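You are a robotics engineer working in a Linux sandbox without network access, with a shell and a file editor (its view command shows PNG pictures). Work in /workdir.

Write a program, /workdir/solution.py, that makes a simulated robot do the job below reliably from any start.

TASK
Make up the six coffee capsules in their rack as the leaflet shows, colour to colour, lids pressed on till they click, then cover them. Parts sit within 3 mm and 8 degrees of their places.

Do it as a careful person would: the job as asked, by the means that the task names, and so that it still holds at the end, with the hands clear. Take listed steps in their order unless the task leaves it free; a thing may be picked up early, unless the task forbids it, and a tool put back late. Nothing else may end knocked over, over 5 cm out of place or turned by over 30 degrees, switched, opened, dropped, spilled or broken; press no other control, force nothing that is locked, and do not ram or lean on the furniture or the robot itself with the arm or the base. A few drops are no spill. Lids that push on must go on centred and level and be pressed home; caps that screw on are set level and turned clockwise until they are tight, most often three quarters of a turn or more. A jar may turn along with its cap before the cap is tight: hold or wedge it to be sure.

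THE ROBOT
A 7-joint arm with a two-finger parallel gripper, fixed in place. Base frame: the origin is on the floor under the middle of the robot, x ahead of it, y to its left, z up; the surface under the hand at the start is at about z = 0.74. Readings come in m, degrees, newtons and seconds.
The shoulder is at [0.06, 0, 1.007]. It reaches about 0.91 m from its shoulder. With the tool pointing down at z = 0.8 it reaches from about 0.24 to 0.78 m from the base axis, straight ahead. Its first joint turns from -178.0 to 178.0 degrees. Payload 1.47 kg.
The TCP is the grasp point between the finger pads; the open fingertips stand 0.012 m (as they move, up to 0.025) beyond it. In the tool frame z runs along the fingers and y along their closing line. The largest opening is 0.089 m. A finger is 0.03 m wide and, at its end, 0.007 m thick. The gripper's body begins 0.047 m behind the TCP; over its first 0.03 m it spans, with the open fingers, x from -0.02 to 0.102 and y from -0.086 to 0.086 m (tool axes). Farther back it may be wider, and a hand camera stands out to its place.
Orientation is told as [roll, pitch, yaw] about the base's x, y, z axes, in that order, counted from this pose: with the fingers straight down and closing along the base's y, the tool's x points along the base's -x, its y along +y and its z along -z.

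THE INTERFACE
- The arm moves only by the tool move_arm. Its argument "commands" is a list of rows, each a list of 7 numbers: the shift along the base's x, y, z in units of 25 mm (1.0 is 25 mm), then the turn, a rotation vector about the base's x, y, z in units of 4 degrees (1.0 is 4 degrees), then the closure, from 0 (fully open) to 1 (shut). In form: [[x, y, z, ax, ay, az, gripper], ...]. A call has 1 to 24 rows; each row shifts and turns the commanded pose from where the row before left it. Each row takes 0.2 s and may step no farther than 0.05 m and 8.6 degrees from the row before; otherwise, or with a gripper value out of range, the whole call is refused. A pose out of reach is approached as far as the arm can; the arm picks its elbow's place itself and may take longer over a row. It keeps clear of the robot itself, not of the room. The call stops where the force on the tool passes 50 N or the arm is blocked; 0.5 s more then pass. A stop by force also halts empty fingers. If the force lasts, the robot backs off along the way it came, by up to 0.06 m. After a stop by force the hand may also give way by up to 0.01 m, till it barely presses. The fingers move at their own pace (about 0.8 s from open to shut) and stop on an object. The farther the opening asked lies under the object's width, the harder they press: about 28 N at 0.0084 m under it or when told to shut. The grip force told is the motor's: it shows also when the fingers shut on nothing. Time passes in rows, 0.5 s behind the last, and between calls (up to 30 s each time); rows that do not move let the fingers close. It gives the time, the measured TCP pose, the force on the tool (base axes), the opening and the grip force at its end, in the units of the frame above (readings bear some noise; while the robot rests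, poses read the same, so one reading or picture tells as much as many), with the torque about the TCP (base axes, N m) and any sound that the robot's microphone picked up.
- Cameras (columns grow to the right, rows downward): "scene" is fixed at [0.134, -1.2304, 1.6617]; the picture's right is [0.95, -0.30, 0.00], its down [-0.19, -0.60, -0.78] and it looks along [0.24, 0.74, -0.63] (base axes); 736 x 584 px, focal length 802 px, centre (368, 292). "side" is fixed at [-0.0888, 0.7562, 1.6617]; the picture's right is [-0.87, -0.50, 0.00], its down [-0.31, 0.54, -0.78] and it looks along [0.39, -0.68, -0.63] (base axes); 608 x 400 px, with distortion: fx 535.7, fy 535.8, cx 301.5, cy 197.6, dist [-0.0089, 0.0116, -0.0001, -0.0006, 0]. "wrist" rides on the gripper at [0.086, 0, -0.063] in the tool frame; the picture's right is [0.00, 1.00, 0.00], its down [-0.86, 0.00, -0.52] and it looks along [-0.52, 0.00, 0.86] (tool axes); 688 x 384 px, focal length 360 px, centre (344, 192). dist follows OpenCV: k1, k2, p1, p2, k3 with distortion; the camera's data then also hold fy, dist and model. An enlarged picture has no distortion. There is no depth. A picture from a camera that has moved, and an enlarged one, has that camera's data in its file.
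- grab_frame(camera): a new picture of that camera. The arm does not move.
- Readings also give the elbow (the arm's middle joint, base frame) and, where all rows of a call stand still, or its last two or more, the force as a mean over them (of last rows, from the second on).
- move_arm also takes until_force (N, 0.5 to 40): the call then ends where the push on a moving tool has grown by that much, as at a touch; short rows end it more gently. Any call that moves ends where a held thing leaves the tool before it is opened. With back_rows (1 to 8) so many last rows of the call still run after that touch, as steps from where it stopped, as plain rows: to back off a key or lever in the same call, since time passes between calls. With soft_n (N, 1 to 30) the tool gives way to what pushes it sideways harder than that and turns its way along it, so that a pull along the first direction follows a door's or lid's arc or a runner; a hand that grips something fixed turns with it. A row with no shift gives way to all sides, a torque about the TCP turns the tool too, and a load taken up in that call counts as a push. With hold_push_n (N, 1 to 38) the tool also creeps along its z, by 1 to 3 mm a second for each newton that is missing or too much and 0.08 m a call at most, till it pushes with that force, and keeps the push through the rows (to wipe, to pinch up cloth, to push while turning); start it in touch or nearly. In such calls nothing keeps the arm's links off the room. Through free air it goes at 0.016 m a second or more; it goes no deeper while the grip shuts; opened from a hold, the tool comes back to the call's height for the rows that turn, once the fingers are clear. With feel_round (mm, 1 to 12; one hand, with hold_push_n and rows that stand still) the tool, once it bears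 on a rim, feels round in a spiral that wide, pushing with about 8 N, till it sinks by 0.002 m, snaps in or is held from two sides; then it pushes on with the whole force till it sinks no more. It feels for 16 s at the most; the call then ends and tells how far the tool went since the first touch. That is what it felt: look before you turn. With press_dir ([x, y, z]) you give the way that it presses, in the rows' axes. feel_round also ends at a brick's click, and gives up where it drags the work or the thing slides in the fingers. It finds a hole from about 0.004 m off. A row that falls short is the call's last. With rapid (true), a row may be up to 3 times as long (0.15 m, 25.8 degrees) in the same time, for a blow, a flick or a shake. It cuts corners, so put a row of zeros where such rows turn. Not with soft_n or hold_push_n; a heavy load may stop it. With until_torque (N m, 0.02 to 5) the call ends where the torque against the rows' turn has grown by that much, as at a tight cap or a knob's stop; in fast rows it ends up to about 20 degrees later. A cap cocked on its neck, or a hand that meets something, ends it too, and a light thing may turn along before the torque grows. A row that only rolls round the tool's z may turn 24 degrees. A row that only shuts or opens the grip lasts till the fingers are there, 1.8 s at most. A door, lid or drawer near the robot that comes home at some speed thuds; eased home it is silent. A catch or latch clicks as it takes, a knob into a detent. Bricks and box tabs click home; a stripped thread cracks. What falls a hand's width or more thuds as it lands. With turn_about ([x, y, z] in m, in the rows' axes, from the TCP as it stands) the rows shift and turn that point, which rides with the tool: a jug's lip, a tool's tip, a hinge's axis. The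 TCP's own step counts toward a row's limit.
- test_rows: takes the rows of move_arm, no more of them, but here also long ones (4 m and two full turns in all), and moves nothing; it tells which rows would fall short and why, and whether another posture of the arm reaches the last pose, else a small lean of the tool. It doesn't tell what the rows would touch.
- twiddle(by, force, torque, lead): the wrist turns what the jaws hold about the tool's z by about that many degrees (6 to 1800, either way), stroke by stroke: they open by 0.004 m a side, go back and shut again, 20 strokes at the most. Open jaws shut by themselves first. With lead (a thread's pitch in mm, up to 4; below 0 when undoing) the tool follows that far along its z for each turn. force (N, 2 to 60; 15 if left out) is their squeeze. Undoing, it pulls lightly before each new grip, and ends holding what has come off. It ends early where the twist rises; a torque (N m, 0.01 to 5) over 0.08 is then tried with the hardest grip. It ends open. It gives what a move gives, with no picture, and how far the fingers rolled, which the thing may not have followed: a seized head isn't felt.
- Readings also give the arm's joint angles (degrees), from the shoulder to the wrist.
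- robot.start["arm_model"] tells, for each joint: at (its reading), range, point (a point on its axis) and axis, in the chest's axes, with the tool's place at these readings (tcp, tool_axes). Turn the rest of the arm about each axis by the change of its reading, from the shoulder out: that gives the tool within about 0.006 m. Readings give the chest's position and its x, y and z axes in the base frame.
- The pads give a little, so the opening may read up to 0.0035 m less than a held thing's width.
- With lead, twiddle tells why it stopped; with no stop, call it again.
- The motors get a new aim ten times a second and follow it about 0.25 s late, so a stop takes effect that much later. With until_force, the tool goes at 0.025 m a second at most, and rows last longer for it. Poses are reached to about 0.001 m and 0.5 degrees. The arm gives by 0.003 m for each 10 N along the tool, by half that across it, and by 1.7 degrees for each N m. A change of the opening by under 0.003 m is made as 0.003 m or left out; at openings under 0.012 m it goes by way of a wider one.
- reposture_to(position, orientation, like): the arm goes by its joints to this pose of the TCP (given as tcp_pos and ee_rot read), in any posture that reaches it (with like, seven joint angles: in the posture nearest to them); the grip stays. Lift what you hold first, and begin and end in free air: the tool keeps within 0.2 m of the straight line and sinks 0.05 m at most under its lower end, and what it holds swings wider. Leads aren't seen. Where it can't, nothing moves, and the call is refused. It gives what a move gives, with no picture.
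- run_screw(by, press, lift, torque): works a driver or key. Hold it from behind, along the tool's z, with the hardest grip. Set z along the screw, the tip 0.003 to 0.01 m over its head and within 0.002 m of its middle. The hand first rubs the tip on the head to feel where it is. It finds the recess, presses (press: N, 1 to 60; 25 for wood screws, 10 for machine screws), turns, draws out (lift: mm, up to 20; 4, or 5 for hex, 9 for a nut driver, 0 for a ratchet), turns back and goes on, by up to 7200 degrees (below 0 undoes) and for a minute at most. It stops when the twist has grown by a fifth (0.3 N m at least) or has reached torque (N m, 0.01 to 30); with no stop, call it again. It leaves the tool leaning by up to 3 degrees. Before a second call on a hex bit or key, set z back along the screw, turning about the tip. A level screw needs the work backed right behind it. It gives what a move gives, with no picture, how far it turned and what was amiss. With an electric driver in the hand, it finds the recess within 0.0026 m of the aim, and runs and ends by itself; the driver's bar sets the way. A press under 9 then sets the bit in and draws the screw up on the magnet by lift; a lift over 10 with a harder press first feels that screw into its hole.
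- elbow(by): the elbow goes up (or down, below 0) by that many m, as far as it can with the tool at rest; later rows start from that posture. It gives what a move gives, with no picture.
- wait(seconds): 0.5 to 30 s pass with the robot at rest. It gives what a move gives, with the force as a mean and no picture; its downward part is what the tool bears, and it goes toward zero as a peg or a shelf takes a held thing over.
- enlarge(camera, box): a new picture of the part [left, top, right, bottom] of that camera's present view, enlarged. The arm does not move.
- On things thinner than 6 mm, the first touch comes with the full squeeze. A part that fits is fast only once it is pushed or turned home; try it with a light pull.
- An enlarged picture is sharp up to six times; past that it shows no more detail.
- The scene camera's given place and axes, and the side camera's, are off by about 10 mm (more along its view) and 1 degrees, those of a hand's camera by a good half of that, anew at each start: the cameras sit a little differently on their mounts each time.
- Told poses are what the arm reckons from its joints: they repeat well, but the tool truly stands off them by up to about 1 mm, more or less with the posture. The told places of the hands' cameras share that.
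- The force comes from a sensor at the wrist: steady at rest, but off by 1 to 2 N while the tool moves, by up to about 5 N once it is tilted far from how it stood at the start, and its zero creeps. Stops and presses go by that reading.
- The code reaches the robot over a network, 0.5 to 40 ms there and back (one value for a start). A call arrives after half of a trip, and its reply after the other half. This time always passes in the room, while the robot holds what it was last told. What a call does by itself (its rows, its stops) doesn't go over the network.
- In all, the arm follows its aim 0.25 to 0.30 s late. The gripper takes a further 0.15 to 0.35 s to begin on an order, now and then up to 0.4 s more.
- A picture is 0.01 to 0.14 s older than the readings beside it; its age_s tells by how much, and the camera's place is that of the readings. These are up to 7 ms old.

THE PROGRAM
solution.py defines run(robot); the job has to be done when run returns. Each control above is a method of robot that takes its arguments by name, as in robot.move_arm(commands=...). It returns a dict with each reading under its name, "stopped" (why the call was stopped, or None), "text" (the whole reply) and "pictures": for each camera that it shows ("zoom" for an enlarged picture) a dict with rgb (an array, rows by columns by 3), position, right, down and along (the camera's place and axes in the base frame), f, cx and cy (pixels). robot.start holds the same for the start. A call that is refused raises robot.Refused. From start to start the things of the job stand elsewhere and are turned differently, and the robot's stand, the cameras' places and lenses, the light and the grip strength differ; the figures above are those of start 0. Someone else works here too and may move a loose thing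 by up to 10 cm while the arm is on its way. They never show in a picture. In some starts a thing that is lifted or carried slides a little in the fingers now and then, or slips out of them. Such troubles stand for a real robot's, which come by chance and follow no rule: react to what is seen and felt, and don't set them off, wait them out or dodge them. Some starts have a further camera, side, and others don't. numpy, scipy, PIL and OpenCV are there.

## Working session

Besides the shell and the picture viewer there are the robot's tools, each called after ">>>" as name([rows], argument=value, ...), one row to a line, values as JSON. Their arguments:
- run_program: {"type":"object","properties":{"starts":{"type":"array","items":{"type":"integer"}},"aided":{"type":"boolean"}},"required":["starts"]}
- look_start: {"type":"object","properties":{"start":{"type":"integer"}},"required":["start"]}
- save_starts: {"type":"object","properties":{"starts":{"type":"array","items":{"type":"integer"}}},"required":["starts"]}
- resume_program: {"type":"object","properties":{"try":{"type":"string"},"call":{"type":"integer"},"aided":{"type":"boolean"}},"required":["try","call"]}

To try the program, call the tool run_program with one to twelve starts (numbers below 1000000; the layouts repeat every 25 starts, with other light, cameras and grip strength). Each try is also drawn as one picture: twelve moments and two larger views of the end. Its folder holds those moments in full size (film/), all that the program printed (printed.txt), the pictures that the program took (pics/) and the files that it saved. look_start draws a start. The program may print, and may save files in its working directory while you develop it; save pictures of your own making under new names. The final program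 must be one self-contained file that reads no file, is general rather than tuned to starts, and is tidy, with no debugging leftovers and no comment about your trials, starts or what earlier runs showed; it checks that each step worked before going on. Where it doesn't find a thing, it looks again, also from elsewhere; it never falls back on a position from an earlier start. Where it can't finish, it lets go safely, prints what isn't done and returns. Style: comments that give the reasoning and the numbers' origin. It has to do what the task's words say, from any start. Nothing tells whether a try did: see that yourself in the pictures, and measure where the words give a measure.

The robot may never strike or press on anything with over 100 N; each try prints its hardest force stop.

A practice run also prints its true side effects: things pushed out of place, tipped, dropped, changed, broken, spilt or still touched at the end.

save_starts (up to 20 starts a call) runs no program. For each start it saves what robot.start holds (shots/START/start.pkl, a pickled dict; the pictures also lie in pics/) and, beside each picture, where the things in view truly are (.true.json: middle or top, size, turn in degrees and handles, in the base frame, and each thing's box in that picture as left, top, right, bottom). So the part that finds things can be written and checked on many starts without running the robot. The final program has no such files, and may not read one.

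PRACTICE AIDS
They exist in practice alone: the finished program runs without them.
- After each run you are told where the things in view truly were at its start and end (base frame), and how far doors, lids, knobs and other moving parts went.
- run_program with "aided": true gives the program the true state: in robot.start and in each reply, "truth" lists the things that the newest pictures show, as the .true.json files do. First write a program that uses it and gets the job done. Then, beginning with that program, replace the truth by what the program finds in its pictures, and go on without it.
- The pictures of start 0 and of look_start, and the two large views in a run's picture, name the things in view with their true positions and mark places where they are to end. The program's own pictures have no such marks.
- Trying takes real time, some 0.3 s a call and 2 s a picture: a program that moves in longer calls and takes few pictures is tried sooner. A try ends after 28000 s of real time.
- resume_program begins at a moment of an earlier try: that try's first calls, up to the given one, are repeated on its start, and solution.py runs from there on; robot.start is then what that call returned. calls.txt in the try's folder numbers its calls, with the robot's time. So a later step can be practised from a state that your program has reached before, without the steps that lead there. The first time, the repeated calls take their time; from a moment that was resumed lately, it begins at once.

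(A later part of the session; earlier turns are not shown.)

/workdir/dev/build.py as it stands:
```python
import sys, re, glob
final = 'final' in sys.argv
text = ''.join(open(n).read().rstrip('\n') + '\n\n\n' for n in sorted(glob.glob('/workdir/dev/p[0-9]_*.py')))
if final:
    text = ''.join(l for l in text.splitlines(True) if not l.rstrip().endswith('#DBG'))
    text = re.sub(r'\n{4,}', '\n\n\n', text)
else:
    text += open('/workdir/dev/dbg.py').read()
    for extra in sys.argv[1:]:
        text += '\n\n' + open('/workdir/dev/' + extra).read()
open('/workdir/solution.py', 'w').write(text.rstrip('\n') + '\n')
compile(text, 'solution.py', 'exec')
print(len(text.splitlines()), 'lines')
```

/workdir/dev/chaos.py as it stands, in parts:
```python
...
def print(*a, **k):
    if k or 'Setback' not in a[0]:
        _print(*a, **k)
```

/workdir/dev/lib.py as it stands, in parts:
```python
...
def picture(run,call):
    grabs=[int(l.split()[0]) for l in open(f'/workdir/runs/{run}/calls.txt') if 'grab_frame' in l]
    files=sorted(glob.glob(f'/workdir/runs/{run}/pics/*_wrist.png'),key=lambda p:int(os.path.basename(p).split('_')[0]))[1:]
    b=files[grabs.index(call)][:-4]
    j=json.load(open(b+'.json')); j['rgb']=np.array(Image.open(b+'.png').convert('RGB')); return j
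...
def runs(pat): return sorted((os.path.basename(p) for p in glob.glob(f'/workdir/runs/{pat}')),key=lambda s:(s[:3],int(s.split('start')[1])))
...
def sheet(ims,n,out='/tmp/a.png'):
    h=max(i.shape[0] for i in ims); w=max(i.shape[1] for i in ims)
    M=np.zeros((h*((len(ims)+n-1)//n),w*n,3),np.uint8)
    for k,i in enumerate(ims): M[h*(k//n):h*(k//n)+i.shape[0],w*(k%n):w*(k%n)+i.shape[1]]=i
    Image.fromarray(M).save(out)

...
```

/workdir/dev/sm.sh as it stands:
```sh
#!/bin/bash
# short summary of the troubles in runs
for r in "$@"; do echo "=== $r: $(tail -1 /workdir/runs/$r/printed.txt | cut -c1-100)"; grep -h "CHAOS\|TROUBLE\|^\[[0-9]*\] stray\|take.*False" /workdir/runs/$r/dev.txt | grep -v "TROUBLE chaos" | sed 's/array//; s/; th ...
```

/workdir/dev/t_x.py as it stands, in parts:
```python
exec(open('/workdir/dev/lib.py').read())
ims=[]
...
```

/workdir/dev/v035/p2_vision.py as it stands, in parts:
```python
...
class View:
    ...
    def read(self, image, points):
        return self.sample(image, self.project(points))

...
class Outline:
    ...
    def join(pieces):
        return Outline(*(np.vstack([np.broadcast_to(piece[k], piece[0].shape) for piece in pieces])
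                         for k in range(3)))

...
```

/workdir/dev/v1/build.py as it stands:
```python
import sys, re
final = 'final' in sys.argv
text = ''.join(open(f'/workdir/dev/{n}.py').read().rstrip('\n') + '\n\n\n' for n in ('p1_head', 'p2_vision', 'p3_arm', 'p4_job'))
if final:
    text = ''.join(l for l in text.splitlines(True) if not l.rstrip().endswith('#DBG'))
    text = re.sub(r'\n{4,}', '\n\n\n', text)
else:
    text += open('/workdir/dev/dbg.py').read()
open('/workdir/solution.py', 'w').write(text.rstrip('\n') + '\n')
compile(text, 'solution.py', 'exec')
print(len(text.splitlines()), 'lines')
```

```bash
cd /workdir/dev; bash sm.sh $(cd ../runs; ls -d 042_*); cat ../runs/042_*/dev.txt | grep -c "press first"; cat ../runs/042_*/dev.txt | grep "press first" | awk '{print $NF}' | sort | uniq -c; cat ../runs/042_*/dev.txt | grep "cover after" | cut -c1-110; cat ../runs/042_*/dev.txt | grep "survey leaflet" | cut -c1-34
```

```text
=== 042_start237: Done: six cups, pads and clicked lids are in the rack, under the cover.
[65] TROUBLE the arm stopped on its way (stopped in row 4: the held thing left the tool) (tool in rack [-129. 245. 86.])
[94] TROUBLE the arm stopped on its way (stopped in row 4: the held thing left the tool) (tool in rack [ -2. 149. 86.])
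[123] stray red cup 0.84 at [ 32. 134. -10.] tilt 175 mouth 0.58 truth None
[151] stray red cup 0.90 at [ 65. 190. -7.] tilt 92 mouth 0.20 truth (([ 0.9, -0.2, 2.4]), 90)
[175] TROUBLE the arm stopped on its way (stopped in row 6: the held thing left the tool) (tool in rack [29. 66. 85.])
[185] stray red cup 0.95 at [29. 68. 3.] tilt 20 mouth 1.07 truth (([0.9, 2. , 4.7]), 31)
[188] == take red cup False
[443] TROUBLE the arm stopped on its way (stopped in row 9: the held thing left the tool) (tool in rack [-135. -11. 72.])
=== 042_start238: Done: six cups, pads and clicked lids are in the rack, under the cover.
[233] TROUBLE the arm stopped on its way (stopped in row 24: the held thing left the tool) (tool in rack [ -38. -102. 83.])
[436] TROUBLE the arm stopped on its way (stopped in row 6: the held thing left the tool) (tool in rack [ 93. -191. 113.])
=== 042_start239: Done: six cups, pads and clicked lids are in the rack, under the cover.
[51] TROUBLE the fingers missed the teal cup (tool in rack [-157. -15. 97.])
=== 042_start240: Done: six cups, pads and clicked lids are in the rack, under the cover.
[71] TROUBLE the arm stopped on its way (stopped in row 4: the held thing left the tool) (tool in rack [-14. 198. 82.])
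[150] TROUBLE the fingers missed the teal cup (tool in rack [160. -26. 97.])
=== 042_start241: Done: six cups, pads and clicked lids are in the rack, under the cover.
[182] TROUBLE the fingers missed the gold pad (tool in rack [-145. -41. 94.])
=== 042_start242: Done: six cups, pads and clicked lids are in the rack, under the cover.
[335] TROUBLE the arm stopped on its way (stopped in row 15: the held thing left the tool) (tool in rack [-132. 51. 72.])
=== 042_start243: Done: six cups, pads and clicked lids are in the rack, under the cover.
[117] TROUBLE the arm stopped on its way (stopped in row 14: the held thing left the tool) (tool in rack [30. 0. 86.])
[127] stray gold cup 0.92 at [28. 0. 3.] tilt 31 mouth 0.60 truth (([ 0.3, -1.9, 4.4]), 28)
[127] == take gold cup False
=== 042_start244: Done: six cups, pads and clicked lids are in the rack, under the cover.
[132] stray teal cup 0.96 at [216. 272. -9.] tilt 4 mouth 0.91 truth (([-0.6, -0.5, 0.6]), 0)
=== 042_start245: Done: six cups, pads and clicked lids are in the rack, under the cover.
=== 042_start246: Done: six cups, pads and clicked lids are in the rack, under the cover.
[49] TROUBLE the fingers missed the red cup (tool in rack [-155. 93. 98.])
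[59] stray red cup 0.82 at [-88. 142. -10.] tilt 4 mouth 1.13 truth (([-0.3, -0.1, 1.2]), 0)
[246] stray red pad 0.78 at [271. 186. -15.] tilt 6 mouth -0.22 truth (([-1.4, -1.9, 2.5]), 0)
=== 042_start247: Done: six cups, pads and clicked lids are in the rack, under the cover.
=== 042_start248: Done: six cups, pads and clicked lids are in the rack, under the cover.
72
     72 True
[542] cover after (1.0, array([ 0.0001, -0.0006,  0.0353]), 0.18501365460252828)
[455] cover after (1.0, array([ 0.0001, -0.0008,  0.0353]), -0.08064278337538155)
[440] cover after (1.0, array([ 0.0001, -0.0001,  0.0353]), 0.4970602766830723)
[444] cover after (0.9141247272491455, array([ 0.0005, -0.0005,  0.0353]), -0.31894060584625095)
[422] cover after (1.0, array([ 0.0003, -0.0008,  0.0353]), -0.08509102718039685)
[438] cover after (1.0, array([ 0.0003, -0.0003,  0.0353]), 0.2849968664413751)
[473] cover after (1.0, array([ 0.0006, -0.0012,  0.0353]), 0.26437600623278)
[447] cover after (1.0, array([0.0003, 0.0001, 0.0353]), -0.3172951129694752)
[462] cover after (1.0, array([-0.0004, -0.0007,  0.0353]), -0.07849266993520132)
[481] cover after (1.0, array([ 0.0004, -0.    ,  0.0353]), -0.2947616970613467)
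[460] cover after (1.0, array([-0.0006,  0.0012,  0.0353]), -0.1724543940638199)
[419] cover after (1.0, array([ 0.0002, -0.0001,  0.0353]), 0.1774083929380339)
[41] survey leaflet 0.76 19 cover 
[46] survey leaflet 0.71 19 cover 
[43] survey leaflet 0.76 19 cover 
[41] survey leaflet 0.70 19 cover 
[41] survey leaflet 0.79 19 cover 
[41] survey leaflet 0.73 19 cover 
[41] survey leaflet 0.76 19 cover 
[41] survey leaflet 0.72 19 cover 
[41] survey leaflet 0.72 19 cover 
[41] survey leaflet 0.76 19 cover 
[41] survey leaflet 0.70 19 cover 
[43] survey leaflet 0.76 19 cover 
```

```bash
cd /workdir/dev; python3 build.py final; cp ../solution.py final_043.py; md5sum ../solution.py; diff final_035.py ../solution.py; awk 'length>120' ../solution.py | wc -l; grep -n "DBG\|note(\|note_\|open(\|truth\|CAL\b" ../solution.py
```

```text
1939 lines
12d2eebfb59829f17da325139c9a023c  ../solution.py
866c866,868
<             rivals = [other for other in self.loose if distance(part.middle, other.middle) < SAME_SPOT]
---
>             # A cover that would overlap this one is the same, where it stood before it was moved.
>             rivals = [other for other in self.loose if distance(part.middle, other.middle)
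>                       < (2 * COVER_HALF[0] if part.kind is other.kind is COVER else SAME_SPOT)]
1300c1302
< SETBACKS = 10                   # so many troubles in a row end the job
---
> SETBACKS = 15                   # so many troubles in a row end the job
1404a1407,1415
>     def cover_in(self, view):
>         """The cover that a picture shows on the table, as a list."""
>         cover = find_cover(view, self.scene.table)
>         if cover is None or not self.scene.is_open_table(cover.middle):
>             return []
>         # Beside the fingers the knob will do too, if well over half of its outline shows.
>         knob = contrast(view, cover.pose, cover.outlines(view, cover.pose)[:1])
>         return [cover] if view.shows(cover.middle, COVER.radius) or knob > 0.6 else []
> 
1409,1411c1420
<         cover = find_cover(view, scene.table)
<         if cover and scene.is_open_table(cover.middle) and view.shows(cover.middle, COVER.radius):
<             seen.append(cover)
---
>         seen += self.cover_in(view)
1518a1528,1530
>         # The cover is the one large thing that may have been moved into the way.
>         for view in views:
>             self.scene.update(view, self.cover_in(view))
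1624,1628c1636,1645
<         if np.linalg.norm(arm.tool.origin - grasp.point) < 0.004:
<             arm.grip(part.kind.width - part.kind.squeeze)
<             # The closing fingers centre the part between them.
<             held = arm.tool.inverse() @ part.pose
<             self.load = replace(part, pose=replace(held, origin=held.origin - held.out(part.kind.middle) * [0, 1, 0]))
---
>         if np.linalg.norm(arm.tool.origin - grasp.point) > 0.004:
>             arm.go(grasp.backed(LOOK_BACK))
>             # Something is not where it was noted, and it may be too large to make out from close by.
>             for view in self.looks_at(part.middle, 0.27, (270, 90)):
>                 self.take_note(view)
>             raise Trouble(f"the fingers met something on their way to the {part}")
>         arm.grip(part.kind.width - part.kind.squeeze)
>         # The closing fingers centre the part between them.
>         held = arm.tool.inverse() @ part.pose
>         self.load = replace(part, pose=replace(held, origin=held.origin - held.out(part.kind.middle) * [0, 1, 0]))
0
1416:    def take_note(self, view):
1497:                self.take_note(view)
1556:            self.take_note(view)
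1570:        alike = [other for other in self.take_note(view) if other.sort == part.sort and other in scene.loose]
1640:                self.take_note(view)
1800:        self.take_note(view)
```

>>> run_program(starts=[24,300,301,302,303,304,305,306,307,308,309,310])

```text
start 24: the program ran to its end; ended at 565 s after 436 calls; force stops 0; side effects: none; picture: runs/043_start24/film.png
truly, at the start (base frame, m): red capsule cup middle [0.351, -0.051, 0.753], turned -142.0 degrees; red coffee pad middle [0.532, 0.176, 0.749], turned -107.0 degrees; red capsule cup middle [0.462, 0.17, 0.753], turned 38.0 degrees; red coffee pad middle [0.394, 0.174, 0.749], turned 99.0 degrees; gold capsule cup middle [0.308, 0.264, 0.753], turned 163.0 degrees; gold coffee pad middle [0.652, 0.221, 0.749], turned 111.0 degrees; gold capsule cup middle [0.351, 0.046, 0.753], turned 145.0 degrees; gold coffee pad middle [0.521, 0.102, 0.749], turned 142.0 degrees; teal capsule cup middle [0.605, 0.145, 0.753], turned 100.0 degrees; teal coffee pad middle [0.401, 0.129, 0.749], turned 173.0 degrees; teal capsule cup middle [0.411, 0.231, 0.753], turned -85.0 degrees; teal coffee pad middle [0.571, 0.046, 0.749], turned 50.0 degrees; clear cover middle [0.719, -0.392, 0.769], turned 10.0 degrees; red capsule lid middle [0.364, -0.406, 0.745], turned -135.0 degrees; red capsule lid middle [0.382, -0.317, 0.745], turned -106.0 degrees; gold capsule lid middle [0.445, -0.414, 0.745], turned 24.0 degrees
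truly, at the end (base frame, m): red capsule cup middle [0.525, -0.034, 0.763], turned -136.0 degrees; red coffee pad middle [0.466, -0.034, 0.763], turned -128.0 degrees; red capsule cup middle [0.466, -0.034, 0.763], turned 11.0 degrees; red coffee pad middle [0.525, -0.034, 0.763], turned 70.0 degrees; gold capsule cup middle [0.466, -0.1, 0.763], turned 102.0 degrees; gold coffee pad middle [0.465, -0.1, 0.763], turned 77.0 degrees; gold capsule cup middle [0.525, -0.1, 0.763], turned 124.0 degrees; gold coffee pad middle [0.525, -0.101, 0.763], turned 115.0 degrees; teal capsule cup middle [0.466, -0.166, 0.763], turned 53.0 degrees; teal coffee pad middle [0.526, -0.166, 0.763], turned 82.0 degrees; teal capsule cup middle [0.525, -0.166, 0.763], turned -137.0 degrees; teal coffee pad middle [0.467, -0.166, 0.763], turned 23.0 degrees; clear cover middle [0.495, -0.1, 0.779], turned 89.0 degrees; red capsule lid middle [0.466, -0.034, 0.775], turned -86.0 degrees; red capsule lid middle [0.525, -0.034, 0.775], turned -66.0 degrees; gold capsule lid middle [0.525, -0.1, 0.775], turned 59.0 degrees
Setback: the fingers missed the cover.
Done: six cups, pads and clicked lids are in the rack, under the cover.

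start 300: the program ran to its end; ended at 650 s after 493 calls; force stops 0; side effects: none; picture: runs/043_start300/film.png
truly, at the start (base frame, m): red capsule cup middle [0.425, 0.173, 0.753], turned 86.0 degrees; red coffee pad middle [0.322, 0.054, 0.749], turned 12.0 degrees; red capsule cup middle [0.569, -0.007, 0.753], turned 32.0 degrees; red coffee pad middle [0.628, 0.064, 0.749], turned -147.0 degrees; gold capsule cup middle [0.438, 0.031, 0.753], turned -86.0 degrees; gold coffee pad middle [0.227, -0.245, 0.749], turned 164.0 degrees; gold capsule cup middle [0.287, -0.09, 0.753], turned -67.0 degrees; gold coffee pad middle [0.356, 0.109, 0.749], turned -95.0 degrees; teal capsule cup middle [0.503, 0.159, 0.753], turned -46.0 degrees; teal coffee pad middle [0.397, 0.275, 0.749], turned -163.0 degrees; teal capsule cup middle [0.593, -0.192, 0.753], turned 50.0 degrees; teal coffee pad middle [0.377, -0.012, 0.749], turned -59.0 degrees; clear cover middle [0.536, -0.569, 0.769], turned 87.0 degrees; red capsule lid middle [0.431, -0.394, 0.745], turned 23.0 degrees; red capsule lid middle [0.306, -0.398, 0.745], turned 90.0 degrees; gold capsule lid middle [0.308, -0.487, 0.745], turned -178.0 degrees
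truly, at the end (base frame, m): red capsule cup middle [0.475, -0.134, 0.763], turned 44.0 degrees; red coffee pad middle [0.474, -0.135, 0.763], turned -18.0 degrees; red capsule cup middle [0.415, -0.135, 0.763], turned 12.0 degrees; red coffee pad middle [0.416, -0.135, 0.763], turned -171.0 degrees; gold capsule cup middle [0.416, -0.201, 0.763], turned 176.0 degrees; gold coffee pad middle [0.474, -0.201, 0.763], turned -170.0 degrees; gold capsule cup middle [0.475, -0.201, 0.763], turned -72.0 degrees; gold coffee pad middle [0.416, -0.201, 0.763], turned -146.0 degrees; teal capsule cup middle [0.476, -0.267, 0.763], turned -101.0 degrees; teal coffee pad middle [0.414, -0.267, 0.763], turned 123.0 degrees; teal capsule cup middle [0.414, -0.266, 0.763], turned 36.0 degrees; teal coffee pad middle [0.476, -0.267, 0.763], turned -91.0 degrees; clear cover middle [0.445, -0.2, 0.779], turned 90.0 degrees; red capsule lid middle [0.415, -0.135, 0.775], turned 49.0 degrees; red capsule lid middle [0.475, -0.134, 0.775], turned 130.0 degrees; gold capsule lid middle [0.475, -0.201, 0.775], turned -141.0 degrees
Setback: the arm stopped on its way (stopped in row 4: the held thing left the tool; the commanded pose is now the measured one).
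Setback: the arm stopped on its way (stopped in row 3: the held thing left the tool; the commanded pose is now the measured one).
Done: six cups, pads and clicked lids are in the rack, under the cover.

start 301: the program ran to its end; ended at 523 s after 422 calls; force stops 0; side effects: none; picture: runs/043_start301/film.png
truly, at the start (base frame, m): red capsule cup middle [0.36, 0.279, 0.753], turned 36.0 degrees; red coffee pad middle [0.462, 0.367, 0.749], turned 4.0 degrees; red capsule cup middle [0.565, 0.23, 0.753], turned 74.0 degrees; red coffee pad middle [0.274, -0.027, 0.749], turned 11.0 degrees; gold capsule cup middle [0.423, 0.155, 0.753], turned 134.0 degrees; gold coffee pad middle [0.326, 0.426, 0.749], turned 52.0 degrees; gold capsule cup middle [0.321, 0.196, 0.753], turned 31.0 degrees; gold coffee pad middle [0.527, 0.175, 0.749], turned -168.0 degrees; teal capsule cup middle [0.514, 0.369, 0.753], turned -106.0 degrees; teal coffee pad middle [0.294, 0.077, 0.749], turned 153.0 degrees; teal capsule cup middle [0.249, 0.22, 0.753], turned 59.0 degrees; teal coffee pad middle [0.565, -0.036, 0.749], turned 67.0 degrees; clear cover middle [0.537, -0.283, 0.769], turned 179.0 degrees; red capsule lid middle [0.394, -0.451, 0.745], turned 83.0 degrees; red capsule lid middle [0.305, -0.113, 0.745], turned -89.0 degrees; gold capsule lid middle [0.375, -0.311, 0.745], turned 89.0 degrees
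truly, at the end (base frame, m): red capsule cup middle [0.475, 0.015, 0.763], turned -6.0 degrees; red coffee pad middle [0.414, 0.016, 0.763], turned -33.0 degrees; red capsule cup middle [0.414, 0.016, 0.763], turned 51.0 degrees; red coffee pad middle [0.475, 0.015, 0.763], turned 18.0 degrees; gold capsule cup middle [0.414, -0.05, 0.763], turned 103.0 degrees; gold coffee pad middle [0.413, -0.05, 0.763], turned -19.0 degrees; gold capsule cup middle [0.474, -0.051, 0.763], turned -12.0 degrees; gold coffee pad middle [0.475, -0.05, 0.763], turned 165.0 degrees; teal capsule cup middle [0.415, -0.116, 0.763], turned -163.0 degrees; teal coffee pad middle [0.476, -0.116, 0.763], turned 119.0 degrees; teal capsule cup middle [0.476, -0.116, 0.763], turned -5.0 degrees; teal coffee pad middle [0.414, -0.115, 0.763], turned 55.0 degrees; clear cover middle [0.445, -0.05, 0.779], turned -90.0 degrees; red capsule lid middle [0.414, 0.016, 0.775], turned 138.0 degrees; red capsule lid middle [0.475, 0.015, 0.775], turned -62.0 degrees; gold capsule lid middle [0.474, -0.051, 0.775], turned 117.0 degrees
Done: six cups, pads and clicked lids are in the rack, under the cover.

start 302: the program ran to its end; ended at 548 s after 447 calls; force stops 0; side effects: none; picture: runs/043_start302/film.png
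truly, at the start (base frame, m): red capsule cup middle [0.319, -0.065, 0.753], turned -180.0 degrees; red coffee pad middle [0.303, 0.218, 0.749], turned 61.0 degrees; red capsule cup middle [0.506, 0.156, 0.753], turned 82.0 degrees; red coffee pad middle [0.672, 0.203, 0.749], turned 9.0 degrees; gold capsule cup middle [0.453, 0.038, 0.753], turned 166.0 degrees; gold coffee pad middle [0.474, -0.357, 0.749], turned -16.0 degrees; gold capsule cup middle [0.487, 0.22, 0.753], turned 5.0 degrees; gold coffee pad middle [0.582, 0.151, 0.749], turned 97.0 degrees; teal capsule cup middle [0.553, 0.058, 0.753], turned -69.0 degrees; teal coffee pad middle [0.376, 0.0, 0.749], turned -125.0 degrees; teal capsule cup middle [0.509, -0.011, 0.753], turned 98.0 degrees; teal coffee pad middle [0.37, -0.179, 0.749], turned -139.0 degrees; clear cover middle [0.7, -0.475, 0.769], turned 76.0 degrees; red capsule lid middle [0.354, -0.545, 0.745], turned 161.0 degrees; red capsule lid middle [0.349, -0.398, 0.745], turned -133.0 degrees; gold capsule lid middle [0.399, -0.634, 0.745], turned 93.0 degrees
truly, at the end (base frame, m): red capsule cup middle [0.525, -0.134, 0.763], turned 179.0 degrees; red coffee pad middle [0.525, -0.133, 0.763], turned 2.0 degrees; red capsule cup middle [0.465, -0.134, 0.763], turned 45.0 degrees; red coffee pad middle [0.465, -0.134, 0.763], turned -29.0 degrees; gold capsule cup middle [0.526, -0.2, 0.763], turned 85.0 degrees; gold coffee pad middle [0.466, -0.201, 0.763], turned 0.0 degrees; gold capsule cup middle [0.466, -0.2, 0.763], turned -48.0 degrees; gold coffee pad middle [0.525, -0.2, 0.763], turned 53.0 degrees; teal capsule cup middle [0.465, -0.266, 0.763], turned -108.0 degrees; teal coffee pad middle [0.527, -0.267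, 0.763], turned -152.0 degrees; teal capsule cup middle [0.526, -0.266, 0.763], turned 71.0 degrees; teal coffee pad middle [0.464, -0.266, 0.763], turned -154.0 degrees; clear cover middle [0.495, -0.199, 0.779], turned 90.0 degrees; red capsule lid middle [0.465, -0.134, 0.775], turned -155.0 degrees; red capsule lid middle [0.525, -0.134, 0.775], turned -95.0 degrees; gold capsule lid middle [0.466, -0.2, 0.775], turned 129.0 degrees
Setback: the fingers missed the gold cup.
Done: six cups, pads and clicked lids are in the rack, under the cover.

start 303: the program ran to its end; ended at 553 s after 444 calls; force stops 0; side effects: none; picture: runs/043_start303/film.png
truly, at the start (base frame, m): red capsule cup middle [0.562, 0.318, 0.753], turned -134.0 degrees; red coffee pad middle [0.354, 0.283, 0.749], turned 160.0 degrees; red capsule cup middle [0.412, -0.03, 0.753], turned 23.0 degrees; red coffee pad middle [0.596, -0.147, 0.749], turned 32.0 degrees; gold capsule cup middle [0.357, 0.03, 0.753], turned -14.0 degrees; gold coffee pad middle [0.458, 0.314, 0.749], turned -147.0 degrees; gold capsule cup middle [0.475, 0.204, 0.753], turned -136.0 degrees; gold coffee pad middle [0.648, 0.236, 0.749], turned 112.0 degrees; teal capsule cup middle [0.655, 0.41, 0.753], turned 163.0 degrees; teal coffee pad middle [0.459, 0.401, 0.749], turned 147.0 degrees; teal capsule cup middle [0.407, 0.31, 0.753], turned -10.0 degrees; teal coffee pad middle [0.381, 0.138, 0.749], turned 152.0 degrees; clear cover middle [0.753, -0.283, 0.769], turned 125.0 degrees; red capsule lid middle [0.534, -0.17, 0.745], turned -144.0 degrees; red capsule lid middle [0.415, -0.105, 0.745], turned -81.0 degrees; gold capsule lid middle [0.437, -0.171, 0.745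], turned -117.0 degrees
truly, at the end (base frame, m): red capsule cup middle [0.515, 0.066, 0.763], turned -158.0 degrees; red coffee pad middle [0.575, 0.066, 0.763], turned 127.0 degrees; red capsule cup middle [0.575, 0.066, 0.763], turned 36.0 degrees; red coffee pad middle [0.515, 0.067, 0.763], turned 55.0 degrees; gold capsule cup middle [0.576, 0.0, 0.763], turned -20.0 degrees; gold coffee pad middle [0.576, 0.0, 0.763], turned 172.0 degrees; gold capsule cup middle [0.516, 0.001, 0.763], turned -163.0 degrees; gold coffee pad middle [0.515, 0.0, 0.763], turned 56.0 degrees; teal capsule cup middle [0.515, -0.066, 0.763], turned 127.0 degrees; teal coffee pad middle [0.515, -0.065, 0.763], turned 93.0 degrees; teal capsule cup middle [0.576, -0.065, 0.763], turned -53.0 degrees; teal coffee pad middle [0.576, -0.066, 0.763], turned 117.0 degrees; clear cover middle [0.545, 0.002, 0.779], turned 90.0 degrees; red capsule lid middle [0.515, 0.066, 0.775], turned -116.0 degrees; red capsule lid middle [0.575, 0.066, 0.775], turned -57.0 degrees; gold capsule lid middle [0.576, 0.0, 0.775], turned -92.0 degrees
Done: six cups, pads and clicked lids are in the rack, under the cover.

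start 304: the program ran to its end; ended at 602 s after 460 calls; force stops 0; side effects: none; picture: runs/043_start304/film.png
truly, at the start (base frame, m): red capsule cup middle [0.138, 0.628, 0.753], turned 31.0 degrees; red coffee pad middle [0.495, 0.677, 0.749], turned -121.0 degrees; red capsule cup middle [0.435, 0.545, 0.753], turned 123.0 degrees; red coffee pad middle [0.356, 0.578, 0.749], turned -137.0 degrees; gold capsule cup middle [0.281, 0.426, 0.753], turned 115.0 degrees; gold coffee pad middle [0.255, 0.372, 0.749], turned -145.0 degrees; gold capsule cup middle [0.334, 0.696, 0.753], turned -113.0 degrees; gold coffee pad middle [0.541, 0.523, 0.749], turned -154.0 degrees; teal capsule cup middle [0.316, 0.326, 0.753], turned 95.0 degrees; teal coffee pad middle [0.202, 0.426, 0.749], turned -39.0 degrees; teal capsule cup middle [0.206, 0.61, 0.753], turned -53.0 degrees; teal coffee pad middle [0.247, 0.475, 0.749], turned 76.0 degrees; clear cover middle [0.812, 0.272, 0.769], turned -52.0 degrees; red capsule lid middle [0.64, 0.074, 0.745], turned -157.0 degrees; red capsule lid middle [0.484, 0.124, 0.745], turned -23.0 degrees; gold capsule lid middle [0.709, 0.141, 0.745], turned -87.0 degrees
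truly, at the end (base frame, m): red capsule cup middle [0.501, 0.453, 0.763], turned -4.0 degrees; red coffee pad middle [0.459, 0.41, 0.763], turned 158.0 degrees; red capsule cup middle [0.459, 0.41, 0.763], turned 115.0 degrees; red coffee pad middle [0.5, 0.452, 0.763], turned -150.0 degrees; gold capsule cup middle [0.548, 0.406, 0.763], turned 91.0 degrees; gold coffee pad middle [0.548, 0.406, 0.763], turned -168.0 degrees; gold capsule cup middle [0.506, 0.364, 0.763], turned -143.0 degrees; gold coffee pad middle [0.507, 0.364, 0.763], turned -161.0 degrees; teal capsule cup middle [0.594, 0.36, 0.763], turned 77.0 degrees; teal coffee pad middle [0.594, 0.36, 0.763], turned -76.0 degrees; teal capsule cup middle [0.552, 0.317, 0.763], turned -97.0 degrees; teal coffee pad middle [0.552, 0.316, 0.763], turned 47.0 degrees; clear cover middle [0.526, 0.385, 0.779], turned -45.0 degrees; red capsule lid middle [0.459, 0.41, 0.775], turned -119.0 degrees; red capsule lid middle [0.501, 0.453, 0.775], turned 5.0 degrees; gold capsule lid middle [0.506, 0.364, 0.775], turned -60.0 degrees
Done: six cups, pads and clicked lids are in the rack, under the cover.

start 305: the program ran to its end; ended at 774 s after 587 calls; force stops 0; side effects: none; picture: runs/043_start305/film.png
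truly, at the start (base frame, m): red capsule cup middle [0.461, 0.46, 0.753], turned -146.0 degrees; red coffee pad middle [0.19, 0.725, 0.749], turned -129.0 degrees; red capsule cup middle [0.154, 0.505, 0.753], turned -76.0 degrees; red coffee pad middle [0.149, 0.681, 0.749], turned -111.0 degrees; gold capsule cup middle [0.164, 0.418, 0.753], turned 92.0 degrees; gold coffee pad middle [0.024, 0.545, 0.749], turned -32.0 degrees; gold capsule cup middle [0.178, 0.62, 0.753], turned 101.0 degrees; gold coffee pad middle [0.203, 0.473, 0.749], turned -175.0 degrees; teal capsule cup middle [0.247, 0.409, 0.753], turned -24.0 degrees; teal coffee pad middle [0.08, 0.493, 0.749], turned 8.0 degrees; teal capsule cup middle [0.051, 0.6, 0.753], turned 137.0 degrees; teal coffee pad middle [0.258, 0.523, 0.749], turned 54.0 degrees; clear cover middle [0.74, 0.095, 0.769], turned -108.0 degrees; red capsule lid middle [0.586, 0.287, 0.745], turned -72.0 degrees; red capsule lid middle [0.321, 0.228, 0.745], turned 22.0 degrees; gold capsule lid middle [0.447, 0.147, 0.745], turned 20.0 degrees
truly, at the end (base frame, m): red capsule cup middle [0.354, 0.376, 0.763], turned -143.0 degrees; red coffee pad middle [0.355, 0.376, 0.763], turned -154.0 degrees; red capsule cup middle [0.395, 0.417, 0.763], turned -105.0 degrees; red coffee pad middle [0.395, 0.416, 0.763], turned -140.0 degrees; gold capsule cup middle [0.442, 0.371, 0.763], turned 58.0 degrees; gold coffee pad middle [0.399, 0.328, 0.763], turned -75.0 degrees; gold capsule cup middle [0.399, 0.328, 0.763], turned 65.0 degrees; gold coffee pad middle [0.443, 0.37, 0.763], turned 91.0 degrees; teal capsule cup middle [0.489, 0.324, 0.763], turned -52.0 degrees; teal coffee pad middle [0.488, 0.323,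 0.763], turned -40.0 degrees; teal capsule cup middle [0.446, 0.281, 0.763], turned 82.0 degrees; teal coffee pad middle [0.446, 0.281, 0.763], turned 26.0 degrees; clear cover middle [0.421, 0.349, 0.779], turned -45.0 degrees; red capsule lid middle [0.354, 0.376, 0.775], turned -49.0 degrees; red capsule lid middle [0.395, 0.417, 0.775], turned 33.0 degrees; gold capsule lid middle [0.442, 0.371, 0.775], turned 150.0 degrees
Setback: the arm stopped on its way (stopped in row 4: the held thing left the tool; the commanded pose is now the measured one).
Setback: the arm stopped on its way (stopped in row 4: the held thing left the tool; the commanded pose is now the measured one).
Setback: the gold pad has left the fingers.
Setback: the fingers missed the red pad.
Setback: the arm stopped on its way (stopped in row 4: the held thing left the tool; the commanded pose is now the measured one).
Setback: the arm stopped on its way (stopped in row 9: the held thing left the tool; the commanded pose is now the measured one).
Done: six cups, pads and clicked lids are in the rack, under the cover.

start 306: the program ran to its end; ended at 645 s after 491 calls; force stops 0; side effects: none; picture: runs/043_start306/film.png
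truly, at the start (base frame, m): red capsule cup middle [0.224, 0.351, 0.753], turned -98.0 degrees; red coffee pad middle [0.352, 0.509, 0.749], turned 33.0 degrees; red capsule cup middle [0.302, 0.568, 0.753], turned -15.0 degrees; red coffee pad middle [0.106, 0.466, 0.749], turned -171.0 degrees; gold capsule cup middle [0.35, 0.8, 0.753], turned 33.0 degrees; gold coffee pad middle [0.263, 0.466, 0.749], turned -19.0 degrees; gold capsule cup middle [0.08, 0.716, 0.753], turned -103.0 degrees; gold coffee pad middle [0.256, 0.402, 0.749], turned -51.0 degrees; teal capsule cup middle [0.321, 0.249, 0.753], turned 10.0 degrees; teal coffee pad middle [0.115, 0.597, 0.749], turned 156.0 degrees; teal capsule cup middle [0.279, 0.667, 0.753], turned 74.0 degrees; teal coffee pad middle [0.252, 0.726, 0.749], turned 132.0 degrees; clear cover middle [0.616, 0.25, 0.769], turned -137.0 degrees; red capsule lid middle [0.412, 0.233, 0.745], turned 14.0 degrees; red capsule lid middle [0.773, 0.15, 0.745], turned -37.0 degrees; gold capsule lid middle [0.492, 0.121, 0.745], turned 125.0 degrees
truly, at the end (base frame, m): red capsule cup middle [0.431, 0.453, 0.763], turned -113.0 degrees; red coffee pad middle [0.389, 0.411, 0.763], turned 23.0 degrees; red capsule cup middle [0.389, 0.411, 0.763], turned -31.0 degrees; red coffee pad middle [0.432, 0.452, 0.763], turned 150.0 degrees; gold capsule cup middle [0.436, 0.365, 0.763], turned 99.0 degrees; gold coffee pad middle [0.436, 0.365, 0.763], turned -39.0 degrees; gold capsule cup middle [0.478, 0.407, 0.763], turned -148.0 degrees; gold coffee pad middle [0.478, 0.407, 0.763], turned -70.0 degrees; teal capsule cup middle [0.524, 0.359, 0.763], turned 4.0 degrees; teal coffee pad middle [0.524, 0.359, 0.763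], turned 112.0 degrees; teal capsule cup middle [0.482, 0.318, 0.763], turned 39.0 degrees; teal coffee pad middle [0.482, 0.318, 0.763], turned 93.0 degrees; clear cover middle [0.456, 0.384, 0.779], turned -45.0 degrees; red capsule lid middle [0.431, 0.453, 0.775], turned 32.0 degrees; red capsule lid middle [0.389, 0.411, 0.775], turned 2.0 degrees; gold capsule lid middle [0.478, 0.407, 0.775], turned 153.0 degrees
Done: six cups, pads and clicked lids are in the rack, under the cover.

start 307: the program ran to its end; ended at 587 s after 461 calls; force stops 0; side effects: none; picture: runs/043_start307/film.png
truly, at the start (base frame, m): red capsule cup middle [0.221, 0.372, 0.753], turned 68.0 degrees; red coffee pad middle [0.167, 0.328, 0.749], turned 162.0 degrees; red capsule cup middle [0.235, 0.567, 0.753], turned 77.0 degrees; red coffee pad middle [0.291, 0.537, 0.749], turned 41.0 degrees; gold capsule cup middle [0.37, 0.193, 0.753], turned 9.0 degrees; gold coffee pad middle [0.366, 0.483, 0.749], turned -46.0 degrees; gold capsule cup middle [0.415, 0.673, 0.753], turned 66.0 degrees; gold coffee pad middle [0.475, 0.44, 0.749], turned -33.0 degrees; teal capsule cup middle [0.427, 0.496, 0.753], turned -172.0 degrees; teal coffee pad middle [0.161, 0.472, 0.749], turned -36.0 degrees; teal capsule cup middle [0.099, 0.66, 0.753], turned -78.0 degrees; teal coffee pad middle [0.2, 0.431, 0.749], turned -63.0 degrees; clear cover middle [0.8, 0.187, 0.769], turned 116.0 degrees; red capsule lid middle [0.568, 0.031, 0.745], turned -100.0 degrees; red capsule lid middle [0.273, 0.235, 0.745], turned 176.0 degrees; gold capsule lid middle [0.487, 0.047, 0.745], turned 158.0 degrees
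truly, at the end (base frame, m): red capsule cup middle [0.432, 0.383, 0.763], turned 47.0 degrees; red coffee pad middle [0.431, 0.383, 0.763], turned 136.0 degrees; red capsule cup middle [0.388, 0.34, 0.763], turned 50.0 degrees; red coffee pad middle [0.388, 0.339, 0.763], turned 20.0 degrees; gold capsule cup middle [0.477, 0.336, 0.763], turned 16.0 degrees; gold coffee pad middle [0.477, 0.335, 0.763], turned -62.0 degrees; gold capsule cup middle [0.436, 0.294, 0.763], turned 42.0 degrees; gold coffee pad middle [0.436, 0.294, 0.763], turned -39.0 degrees; teal capsule cup middle [0.525, 0.289, 0.763], turned 167.0 degrees; teal coffee pad middle [0.481, 0.247, 0.763], turned -93.0 degrees; teal capsule cup middle [0.481, 0.246, 0.763], turned -142.0 degrees; teal coffee pad middle [0.524, 0.29, 0.763], turned -114.0 degrees; clear cover middle [0.456, 0.314, 0.779], turned 135.0 degrees; red capsule lid middle [0.388, 0.34, 0.775], turned -58.0 degrees; red capsule lid middle [0.432, 0.383, 0.775], turned 175.0 degrees; gold capsule lid middle [0.477, 0.336, 0.775], turned -169.0 degrees
Setback: the arm stopped on its way (stopped in row 15: the held thing left the tool; the commanded pose is now the measured one).
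Setback: the arm stopped on its way (stopped in row 3: the held thing left the tool; the commanded pose is now the measured one).
Done: six cups, pads and clicked lids are in the rack, under the cover.

start 308: the program ran to its end; ended at 552 s after 441 calls; force stops 0; side effects: none; picture: runs/043_start308/film.png
truly, at the start (base frame, m): red capsule cup middle [0.392, 0.51, 0.753], turned 54.0 degrees; red coffee pad middle [0.464, 0.573, 0.749], turned -30.0 degrees; red capsule cup middle [0.29, 0.472, 0.753], turned -126.0 degrees; red coffee pad middle [0.302, 0.66, 0.749], turned -57.0 degrees; gold capsule cup middle [0.338, 0.415, 0.753], turned -135.0 degrees; gold coffee pad middle [0.308, 0.372, 0.749], turned -40.0 degrees; gold capsule cup middle [0.31, 0.745, 0.753], turned 110.0 degrees; gold coffee pad middle [0.198, 0.465, 0.749], turned 96.0 degrees; teal capsule cup middle [0.209, 0.687, 0.753], turned 38.0 degrees; teal coffee pad middle [0.258, 0.397, 0.749], turned -51.0 degrees; teal capsule cup middle [0.237, 0.332, 0.753], turned 96.0 degrees; teal coffee pad middle [0.358, 0.614, 0.749], turned -2.0 degrees; clear cover middle [0.67, 0.226, 0.769], turned 52.0 degrees; red capsule lid middle [0.622, 0.017, 0.745], turned -123.0 degrees; red capsule lid middle [0.623, 0.409, 0.745], turned 123.0 degrees; gold capsule lid middle [0.566, 0.124, 0.745], turned 142.0 degrees
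truly, at the end (base frame, m): red capsule cup middle [0.424, 0.376, 0.763], turned 43.0 degrees; red coffee pad middle [0.466, 0.418, 0.763], turned -37.0 degrees; red capsule cup middle [0.467, 0.419, 0.763], turned -144.0 degrees; red coffee pad middle [0.425, 0.377, 0.763], turned -77.0 degrees; gold capsule cup middle [0.513, 0.372, 0.763], turned -153.0 degrees; gold coffee pad middle [0.514, 0.372, 0.763], turned -62.0 degrees; gold capsule cup middle [0.47, 0.328, 0.763], turned 82.0 degrees; gold coffee pad middle [0.47, 0.329, 0.763], turned 63.0 degrees; teal capsule cup middle [0.517, 0.282, 0.763], turned -12.0 degrees; teal coffee pad middle [0.559, 0.325, 0.763], turned -85.0 degrees; teal capsule cup middle [0.559, 0.325, 0.763], turned 67.0 degrees; teal coffee pad middle [0.516, 0.281, 0.763], turned -36.0 degrees; clear cover middle [0.492, 0.35, 0.779], turned 135.0 degrees; red capsule lid middle [0.467, 0.419, 0.775], turned -79.0 degrees; red capsule lid middle [0.424, 0.376, 0.775], turned 133.0 degrees; gold capsule lid middle [0.47, 0.328, 0.775], turned 148.0 degrees
Done: six cups, pads and clicked lids are in the rack, under the cover.

start 309: the program ran to its end; ended at 553 s after 439 calls; force stops 0; side effects: none; picture: runs/043_start309/film.png
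truly, at the start (base frame, m): red capsule cup middle [0.387, 0.506, 0.753], turned -23.0 degrees; red coffee pad middle [0.466, 0.365, 0.749], turned -121.0 degrees; red capsule cup middle [0.394, 0.415, 0.753], turned 119.0 degrees; red coffee pad middle [0.592, 0.232, 0.749], turned 173.0 degrees; gold capsule cup middle [0.394, 0.211, 0.753], turned 84.0 degrees; gold coffee pad middle [0.33, -0.034, 0.749], turned 161.0 degrees; gold capsule cup middle [0.364, 0.084, 0.753], turned -139.0 degrees; gold coffee pad middle [0.535, 0.46, 0.749], turned 140.0 degrees; teal capsule cup middle [0.623, 0.094, 0.753], turned 26.0 degrees; teal coffee pad middle [0.618, 0.306, 0.749], turned -140.0 degrees; teal capsule cup middle [0.433, 0.287, 0.753], turned -77.0 degrees; teal coffee pad middle [0.585, 0.393, 0.749], turned -29.0 degrees; clear cover middle [0.67, -0.211, 0.769], turned -84.0 degrees; red capsule lid middle [0.518, -0.225, 0.745], turned 63.0 degrees; red capsule lid middle [0.33, 0.199, 0.745], turned -76.0 degrees; gold capsule lid middle [0.467, -0.148, 0.745], turned 137.0 degrees
truly, at the end (base frame, m): red capsule cup middle [0.464, 0.116, 0.763], turned -65.0 degrees; red coffee pad middle [0.525, 0.116, 0.763], turned -155.0 degrees; red capsule cup middle [0.524, 0.116, 0.763], turned 79.0 degrees; red coffee pad middle [0.464, 0.115, 0.763], turned 140.0 degrees; gold capsule cup middle [0.465, 0.05, 0.763], turned 60.0 degrees; gold coffee pad middle [0.526, 0.051, 0.763], turned 173.0 degrees; gold capsule cup middle [0.526, 0.05, 0.763], turned -152.0 degrees; gold coffee pad middle [0.465, 0.05, 0.763], turned 111.0 degrees; teal capsule cup middle [0.466, -0.016, 0.763], turned -115.0 degrees; teal coffee pad middle [0.525,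 -0.015, 0.763], turned 168.0 degrees; teal capsule cup middle [0.525, -0.015, 0.763], turned -116.0 degrees; teal coffee pad middle [0.465, -0.016, 0.763], turned -58.0 degrees; clear cover middle [0.495, 0.051, 0.779], turned -90.0 degrees; red capsule lid middle [0.464, 0.116, 0.775], turned 105.0 degrees; red capsule lid middle [0.524, 0.116, 0.775], turned -101.0 degrees; gold capsule lid middle [0.465, 0.05, 0.775], turned -174.0 degrees
Setback: the arm stopped on its way (stopped in row 6: the held thing left the tool; the commanded pose is now the measured one).
Done: six cups, pads and clicked lids are in the rack, under the cover.

start 310: the program ran to its end; ended at 561 s after 443 calls; force stops 0; side effects: none; picture: runs/043_start310/film.png
truly, at the start (base frame, m): red capsule cup middle [0.571, 0.373, 0.753], turned 31.0 degrees; red coffee pad middle [0.298, 0.279, 0.749], turned -64.0 degrees; red capsule cup middle [0.241, 0.418, 0.753], turned 151.0 degrees; red coffee pad middle [0.062, 0.449, 0.749], turned 91.0 degrees; gold capsule cup middle [0.354, 0.353, 0.753], turned 7.0 degrees; gold coffee pad middle [0.129, 0.389, 0.749], turned -69.0 degrees; gold capsule cup middle [0.263, 0.531, 0.753], turned 102.0 degrees; gold coffee pad middle [0.514, 0.467, 0.749], turned -151.0 degrees; teal capsule cup middle [0.376, 0.521, 0.753], turned -85.0 degrees; teal coffee pad middle [0.163, 0.47, 0.749], turned 162.0 degrees; teal capsule cup middle [0.28, 0.373, 0.753], turned 151.0 degrees; teal coffee pad middle [0.403, 0.589, 0.749], turned 76.0 degrees; clear cover middle [0.81, 0.171, 0.769], turned -59.0 degrees; red capsule lid middle [0.644, 0.29, 0.745], turned -108.0 degrees; red capsule lid middle [0.634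, 0.093, 0.745], turned 93.0 degrees; gold capsule lid middle [0.418, 0.082, 0.745], turned -120.0 degrees
truly, at the end (base frame, m): red capsule cup middle [0.424, 0.305, 0.763], turned 34.0 degrees; red coffee pad middle [0.465, 0.347, 0.763], turned -72.0 degrees; red capsule cup middle [0.466, 0.347, 0.763], turned 124.0 degrees; red coffee pad middle [0.425, 0.306, 0.763], turned 44.0 degrees; gold capsule cup middle [0.513, 0.3, 0.763], turned -6.0 degrees; gold coffee pad middle [0.513, 0.3, 0.763], turned -105.0 degrees; gold capsule cup middle [0.47, 0.258, 0.763], turned 65.0 degrees; gold coffee pad middle [0.469, 0.258, 0.763], turned -137.0 degrees; teal capsule cup middle [0.516, 0.211, 0.763], turned -124.0 degrees; teal coffee pad middle [0.557, 0.254, 0.763], turned 106.0 degrees; teal capsule cup middle [0.559, 0.254, 0.763], turned 88.0 degrees; teal coffee pad middle [0.516, 0.211, 0.763], turned 35.0 degrees; clear cover middle [0.491, 0.278, 0.779], turned -45.0 degrees; red capsule lid middle [0.424, 0.305, 0.775], turned -94.0 degrees; red capsule lid middle [0.466, 0.347, 0.775], turned 124.0 degrees; gold capsule lid middle [0.47, 0.258, 0.775], turned -101.0 degrees
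Setback: the fingers missed the teal cup.
Setback: the arm stopped on its way (stopped in row 8: the held thing left the tool; the commanded pose is now the measured one).
Done: six cups, pads and clicked lids are in the rack, under the cover.
```

```bash
cd /workdir; cat > /tmp/ends.py <<'E'
exec(open('/workdir/dev/lib.py').read())
ims=[]
for run in runs('043_*'):
    lines=[l.split() for l in open(f'/workdir/runs/{run}/calls.txt')]
    grabs=[int(l[0]) for l in lines if 'grab_frame' in l]
    p=picture(run,grabs[-1]); im=cv2.resize(p['rgb'][:, 100:588],None,fx=.8,fy=.8,interpolation=cv2.INTER_AREA)
    cv2.putText(im,run,(3,14),0,.5,(255,0,255),1); ims.append(im)
sheet(ims,4)
# missed grips: the look before the grip, and the next look
import re
ims=[]
for run in ('043_start24','043_start302','043_start305','043_start310'):
    lines=[l.split() for l in open(f'/workdir/runs/{run}/calls.txt')]
    kinds=''.join('g' if 'grab_frame' in l else 'm' for l in lines); ts=[float(l[1]) for l in lines]
    # look, go, feel, grip, then (no picture) open
    for m in re.finditer('gmmmmm+g',kinds):
        i=m.start(); d=np.diff(ts[i:i+6])
        if .6<d[0]<1.6 and 1.9<d[1]<2.8 and d[2]<2.3 and d[3]<1.6 and .7<d[4]<1.5:
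            print(run,i+1,m.end(),d.round(1))
            for c in (i+1,m.end()):
                im=cv2.resize(picture(run,c)['rgb'],None,fx=.55,fy=.55,interpolation=cv2.INTER_AREA); cv2.putText(im,f"{run} {c}",(3,14),0,.5,(255,0,255),1); ims.append(im)
if ims: sheet(ims[:16],4,'/tmp/b.png')
E
python3 /tmp/ends.py; grep -h -c "left the" runs/043_*/printed.txt | tr '\n' ' '; grep -h -c "missed" runs/043_*/printed.txt | tr '\n' ' '
```

```text
043_start24 401 409 [1.  2.2 1.3 1.4 1.1]
043_start302 61 69 [1.1 1.9 1.4 1.1 0.9]
043_start310 109 117 [1.1 2.  1.3 1.4 1. ]
0 2 0 0 0 0 5 0 2 0 1 1 1 0 0 1 0 0 1 0 0 0 0 1 
```

View /tmp/a.png

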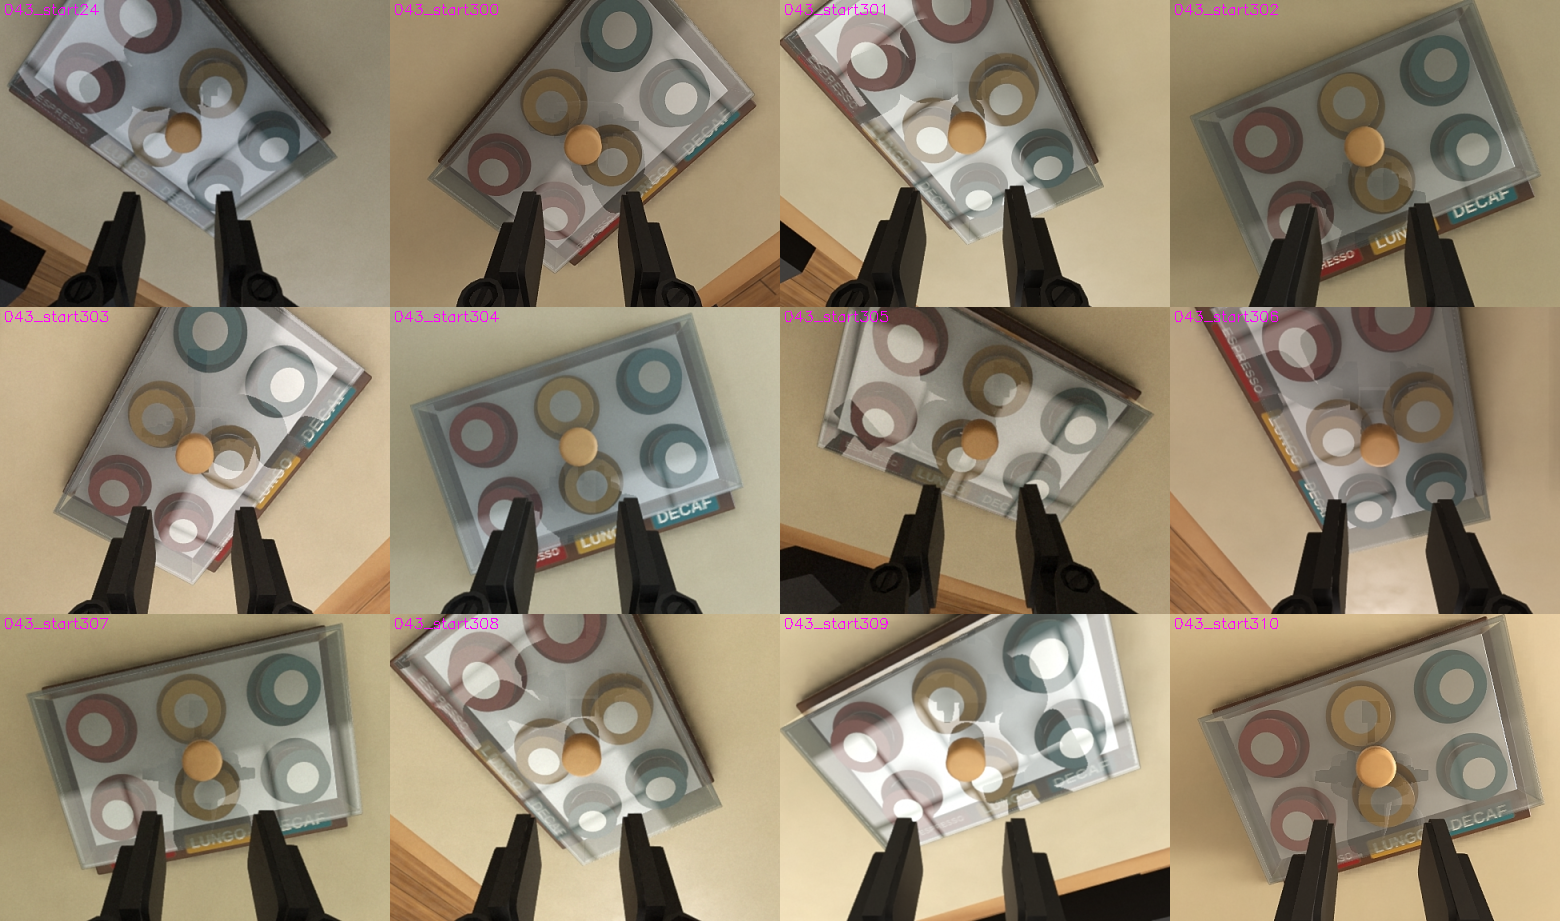

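View /tmp/b.png

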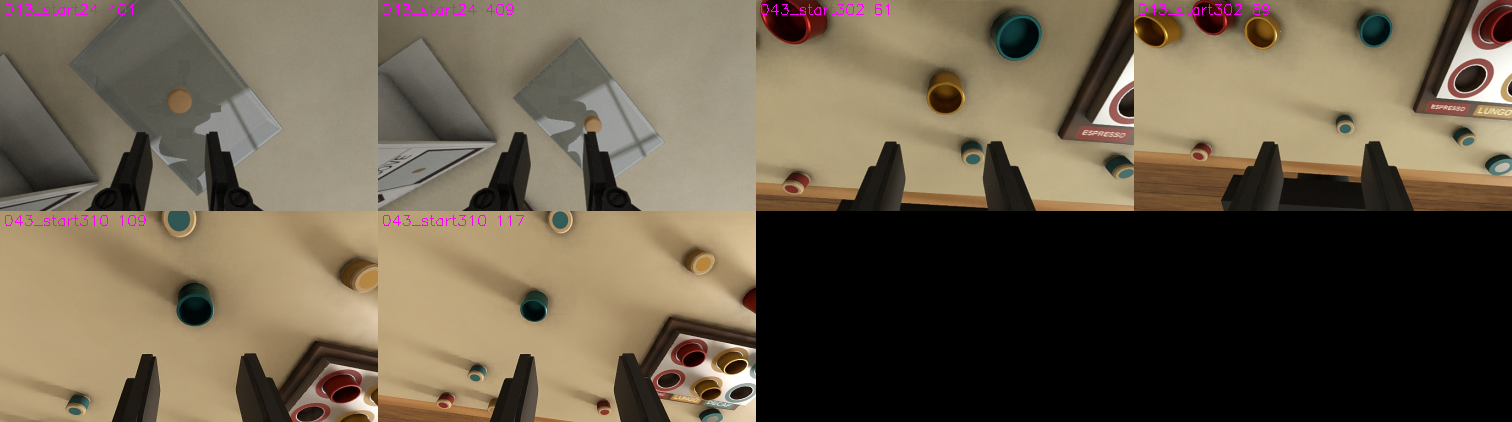

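```bash
cd /workdir; md5sum solution.py dev/final_043.py; python3 -c "import ast;ast.parse(open('solution.py').read());print('ok')"; grep -n -i "start [0-9]\|trial\|earlier run\|debug\|pickle\|imwrite" solution.py
```

```text
12d2eebfb59829f17da325139c9a023c  solution.py
12d2eebfb59829f17da325139c9a023c  dev/final_043.py
ok
337:        def misses(trial):
338:            moved = first.nudged(trial @ basis)
1160:                trials = [(evidence.gain(placed(moved)), moved) for moved in map(centre.nudged, moves * stride)]
1161:                gain, moved = max(trials, key=lambda trial: trial[0])
```

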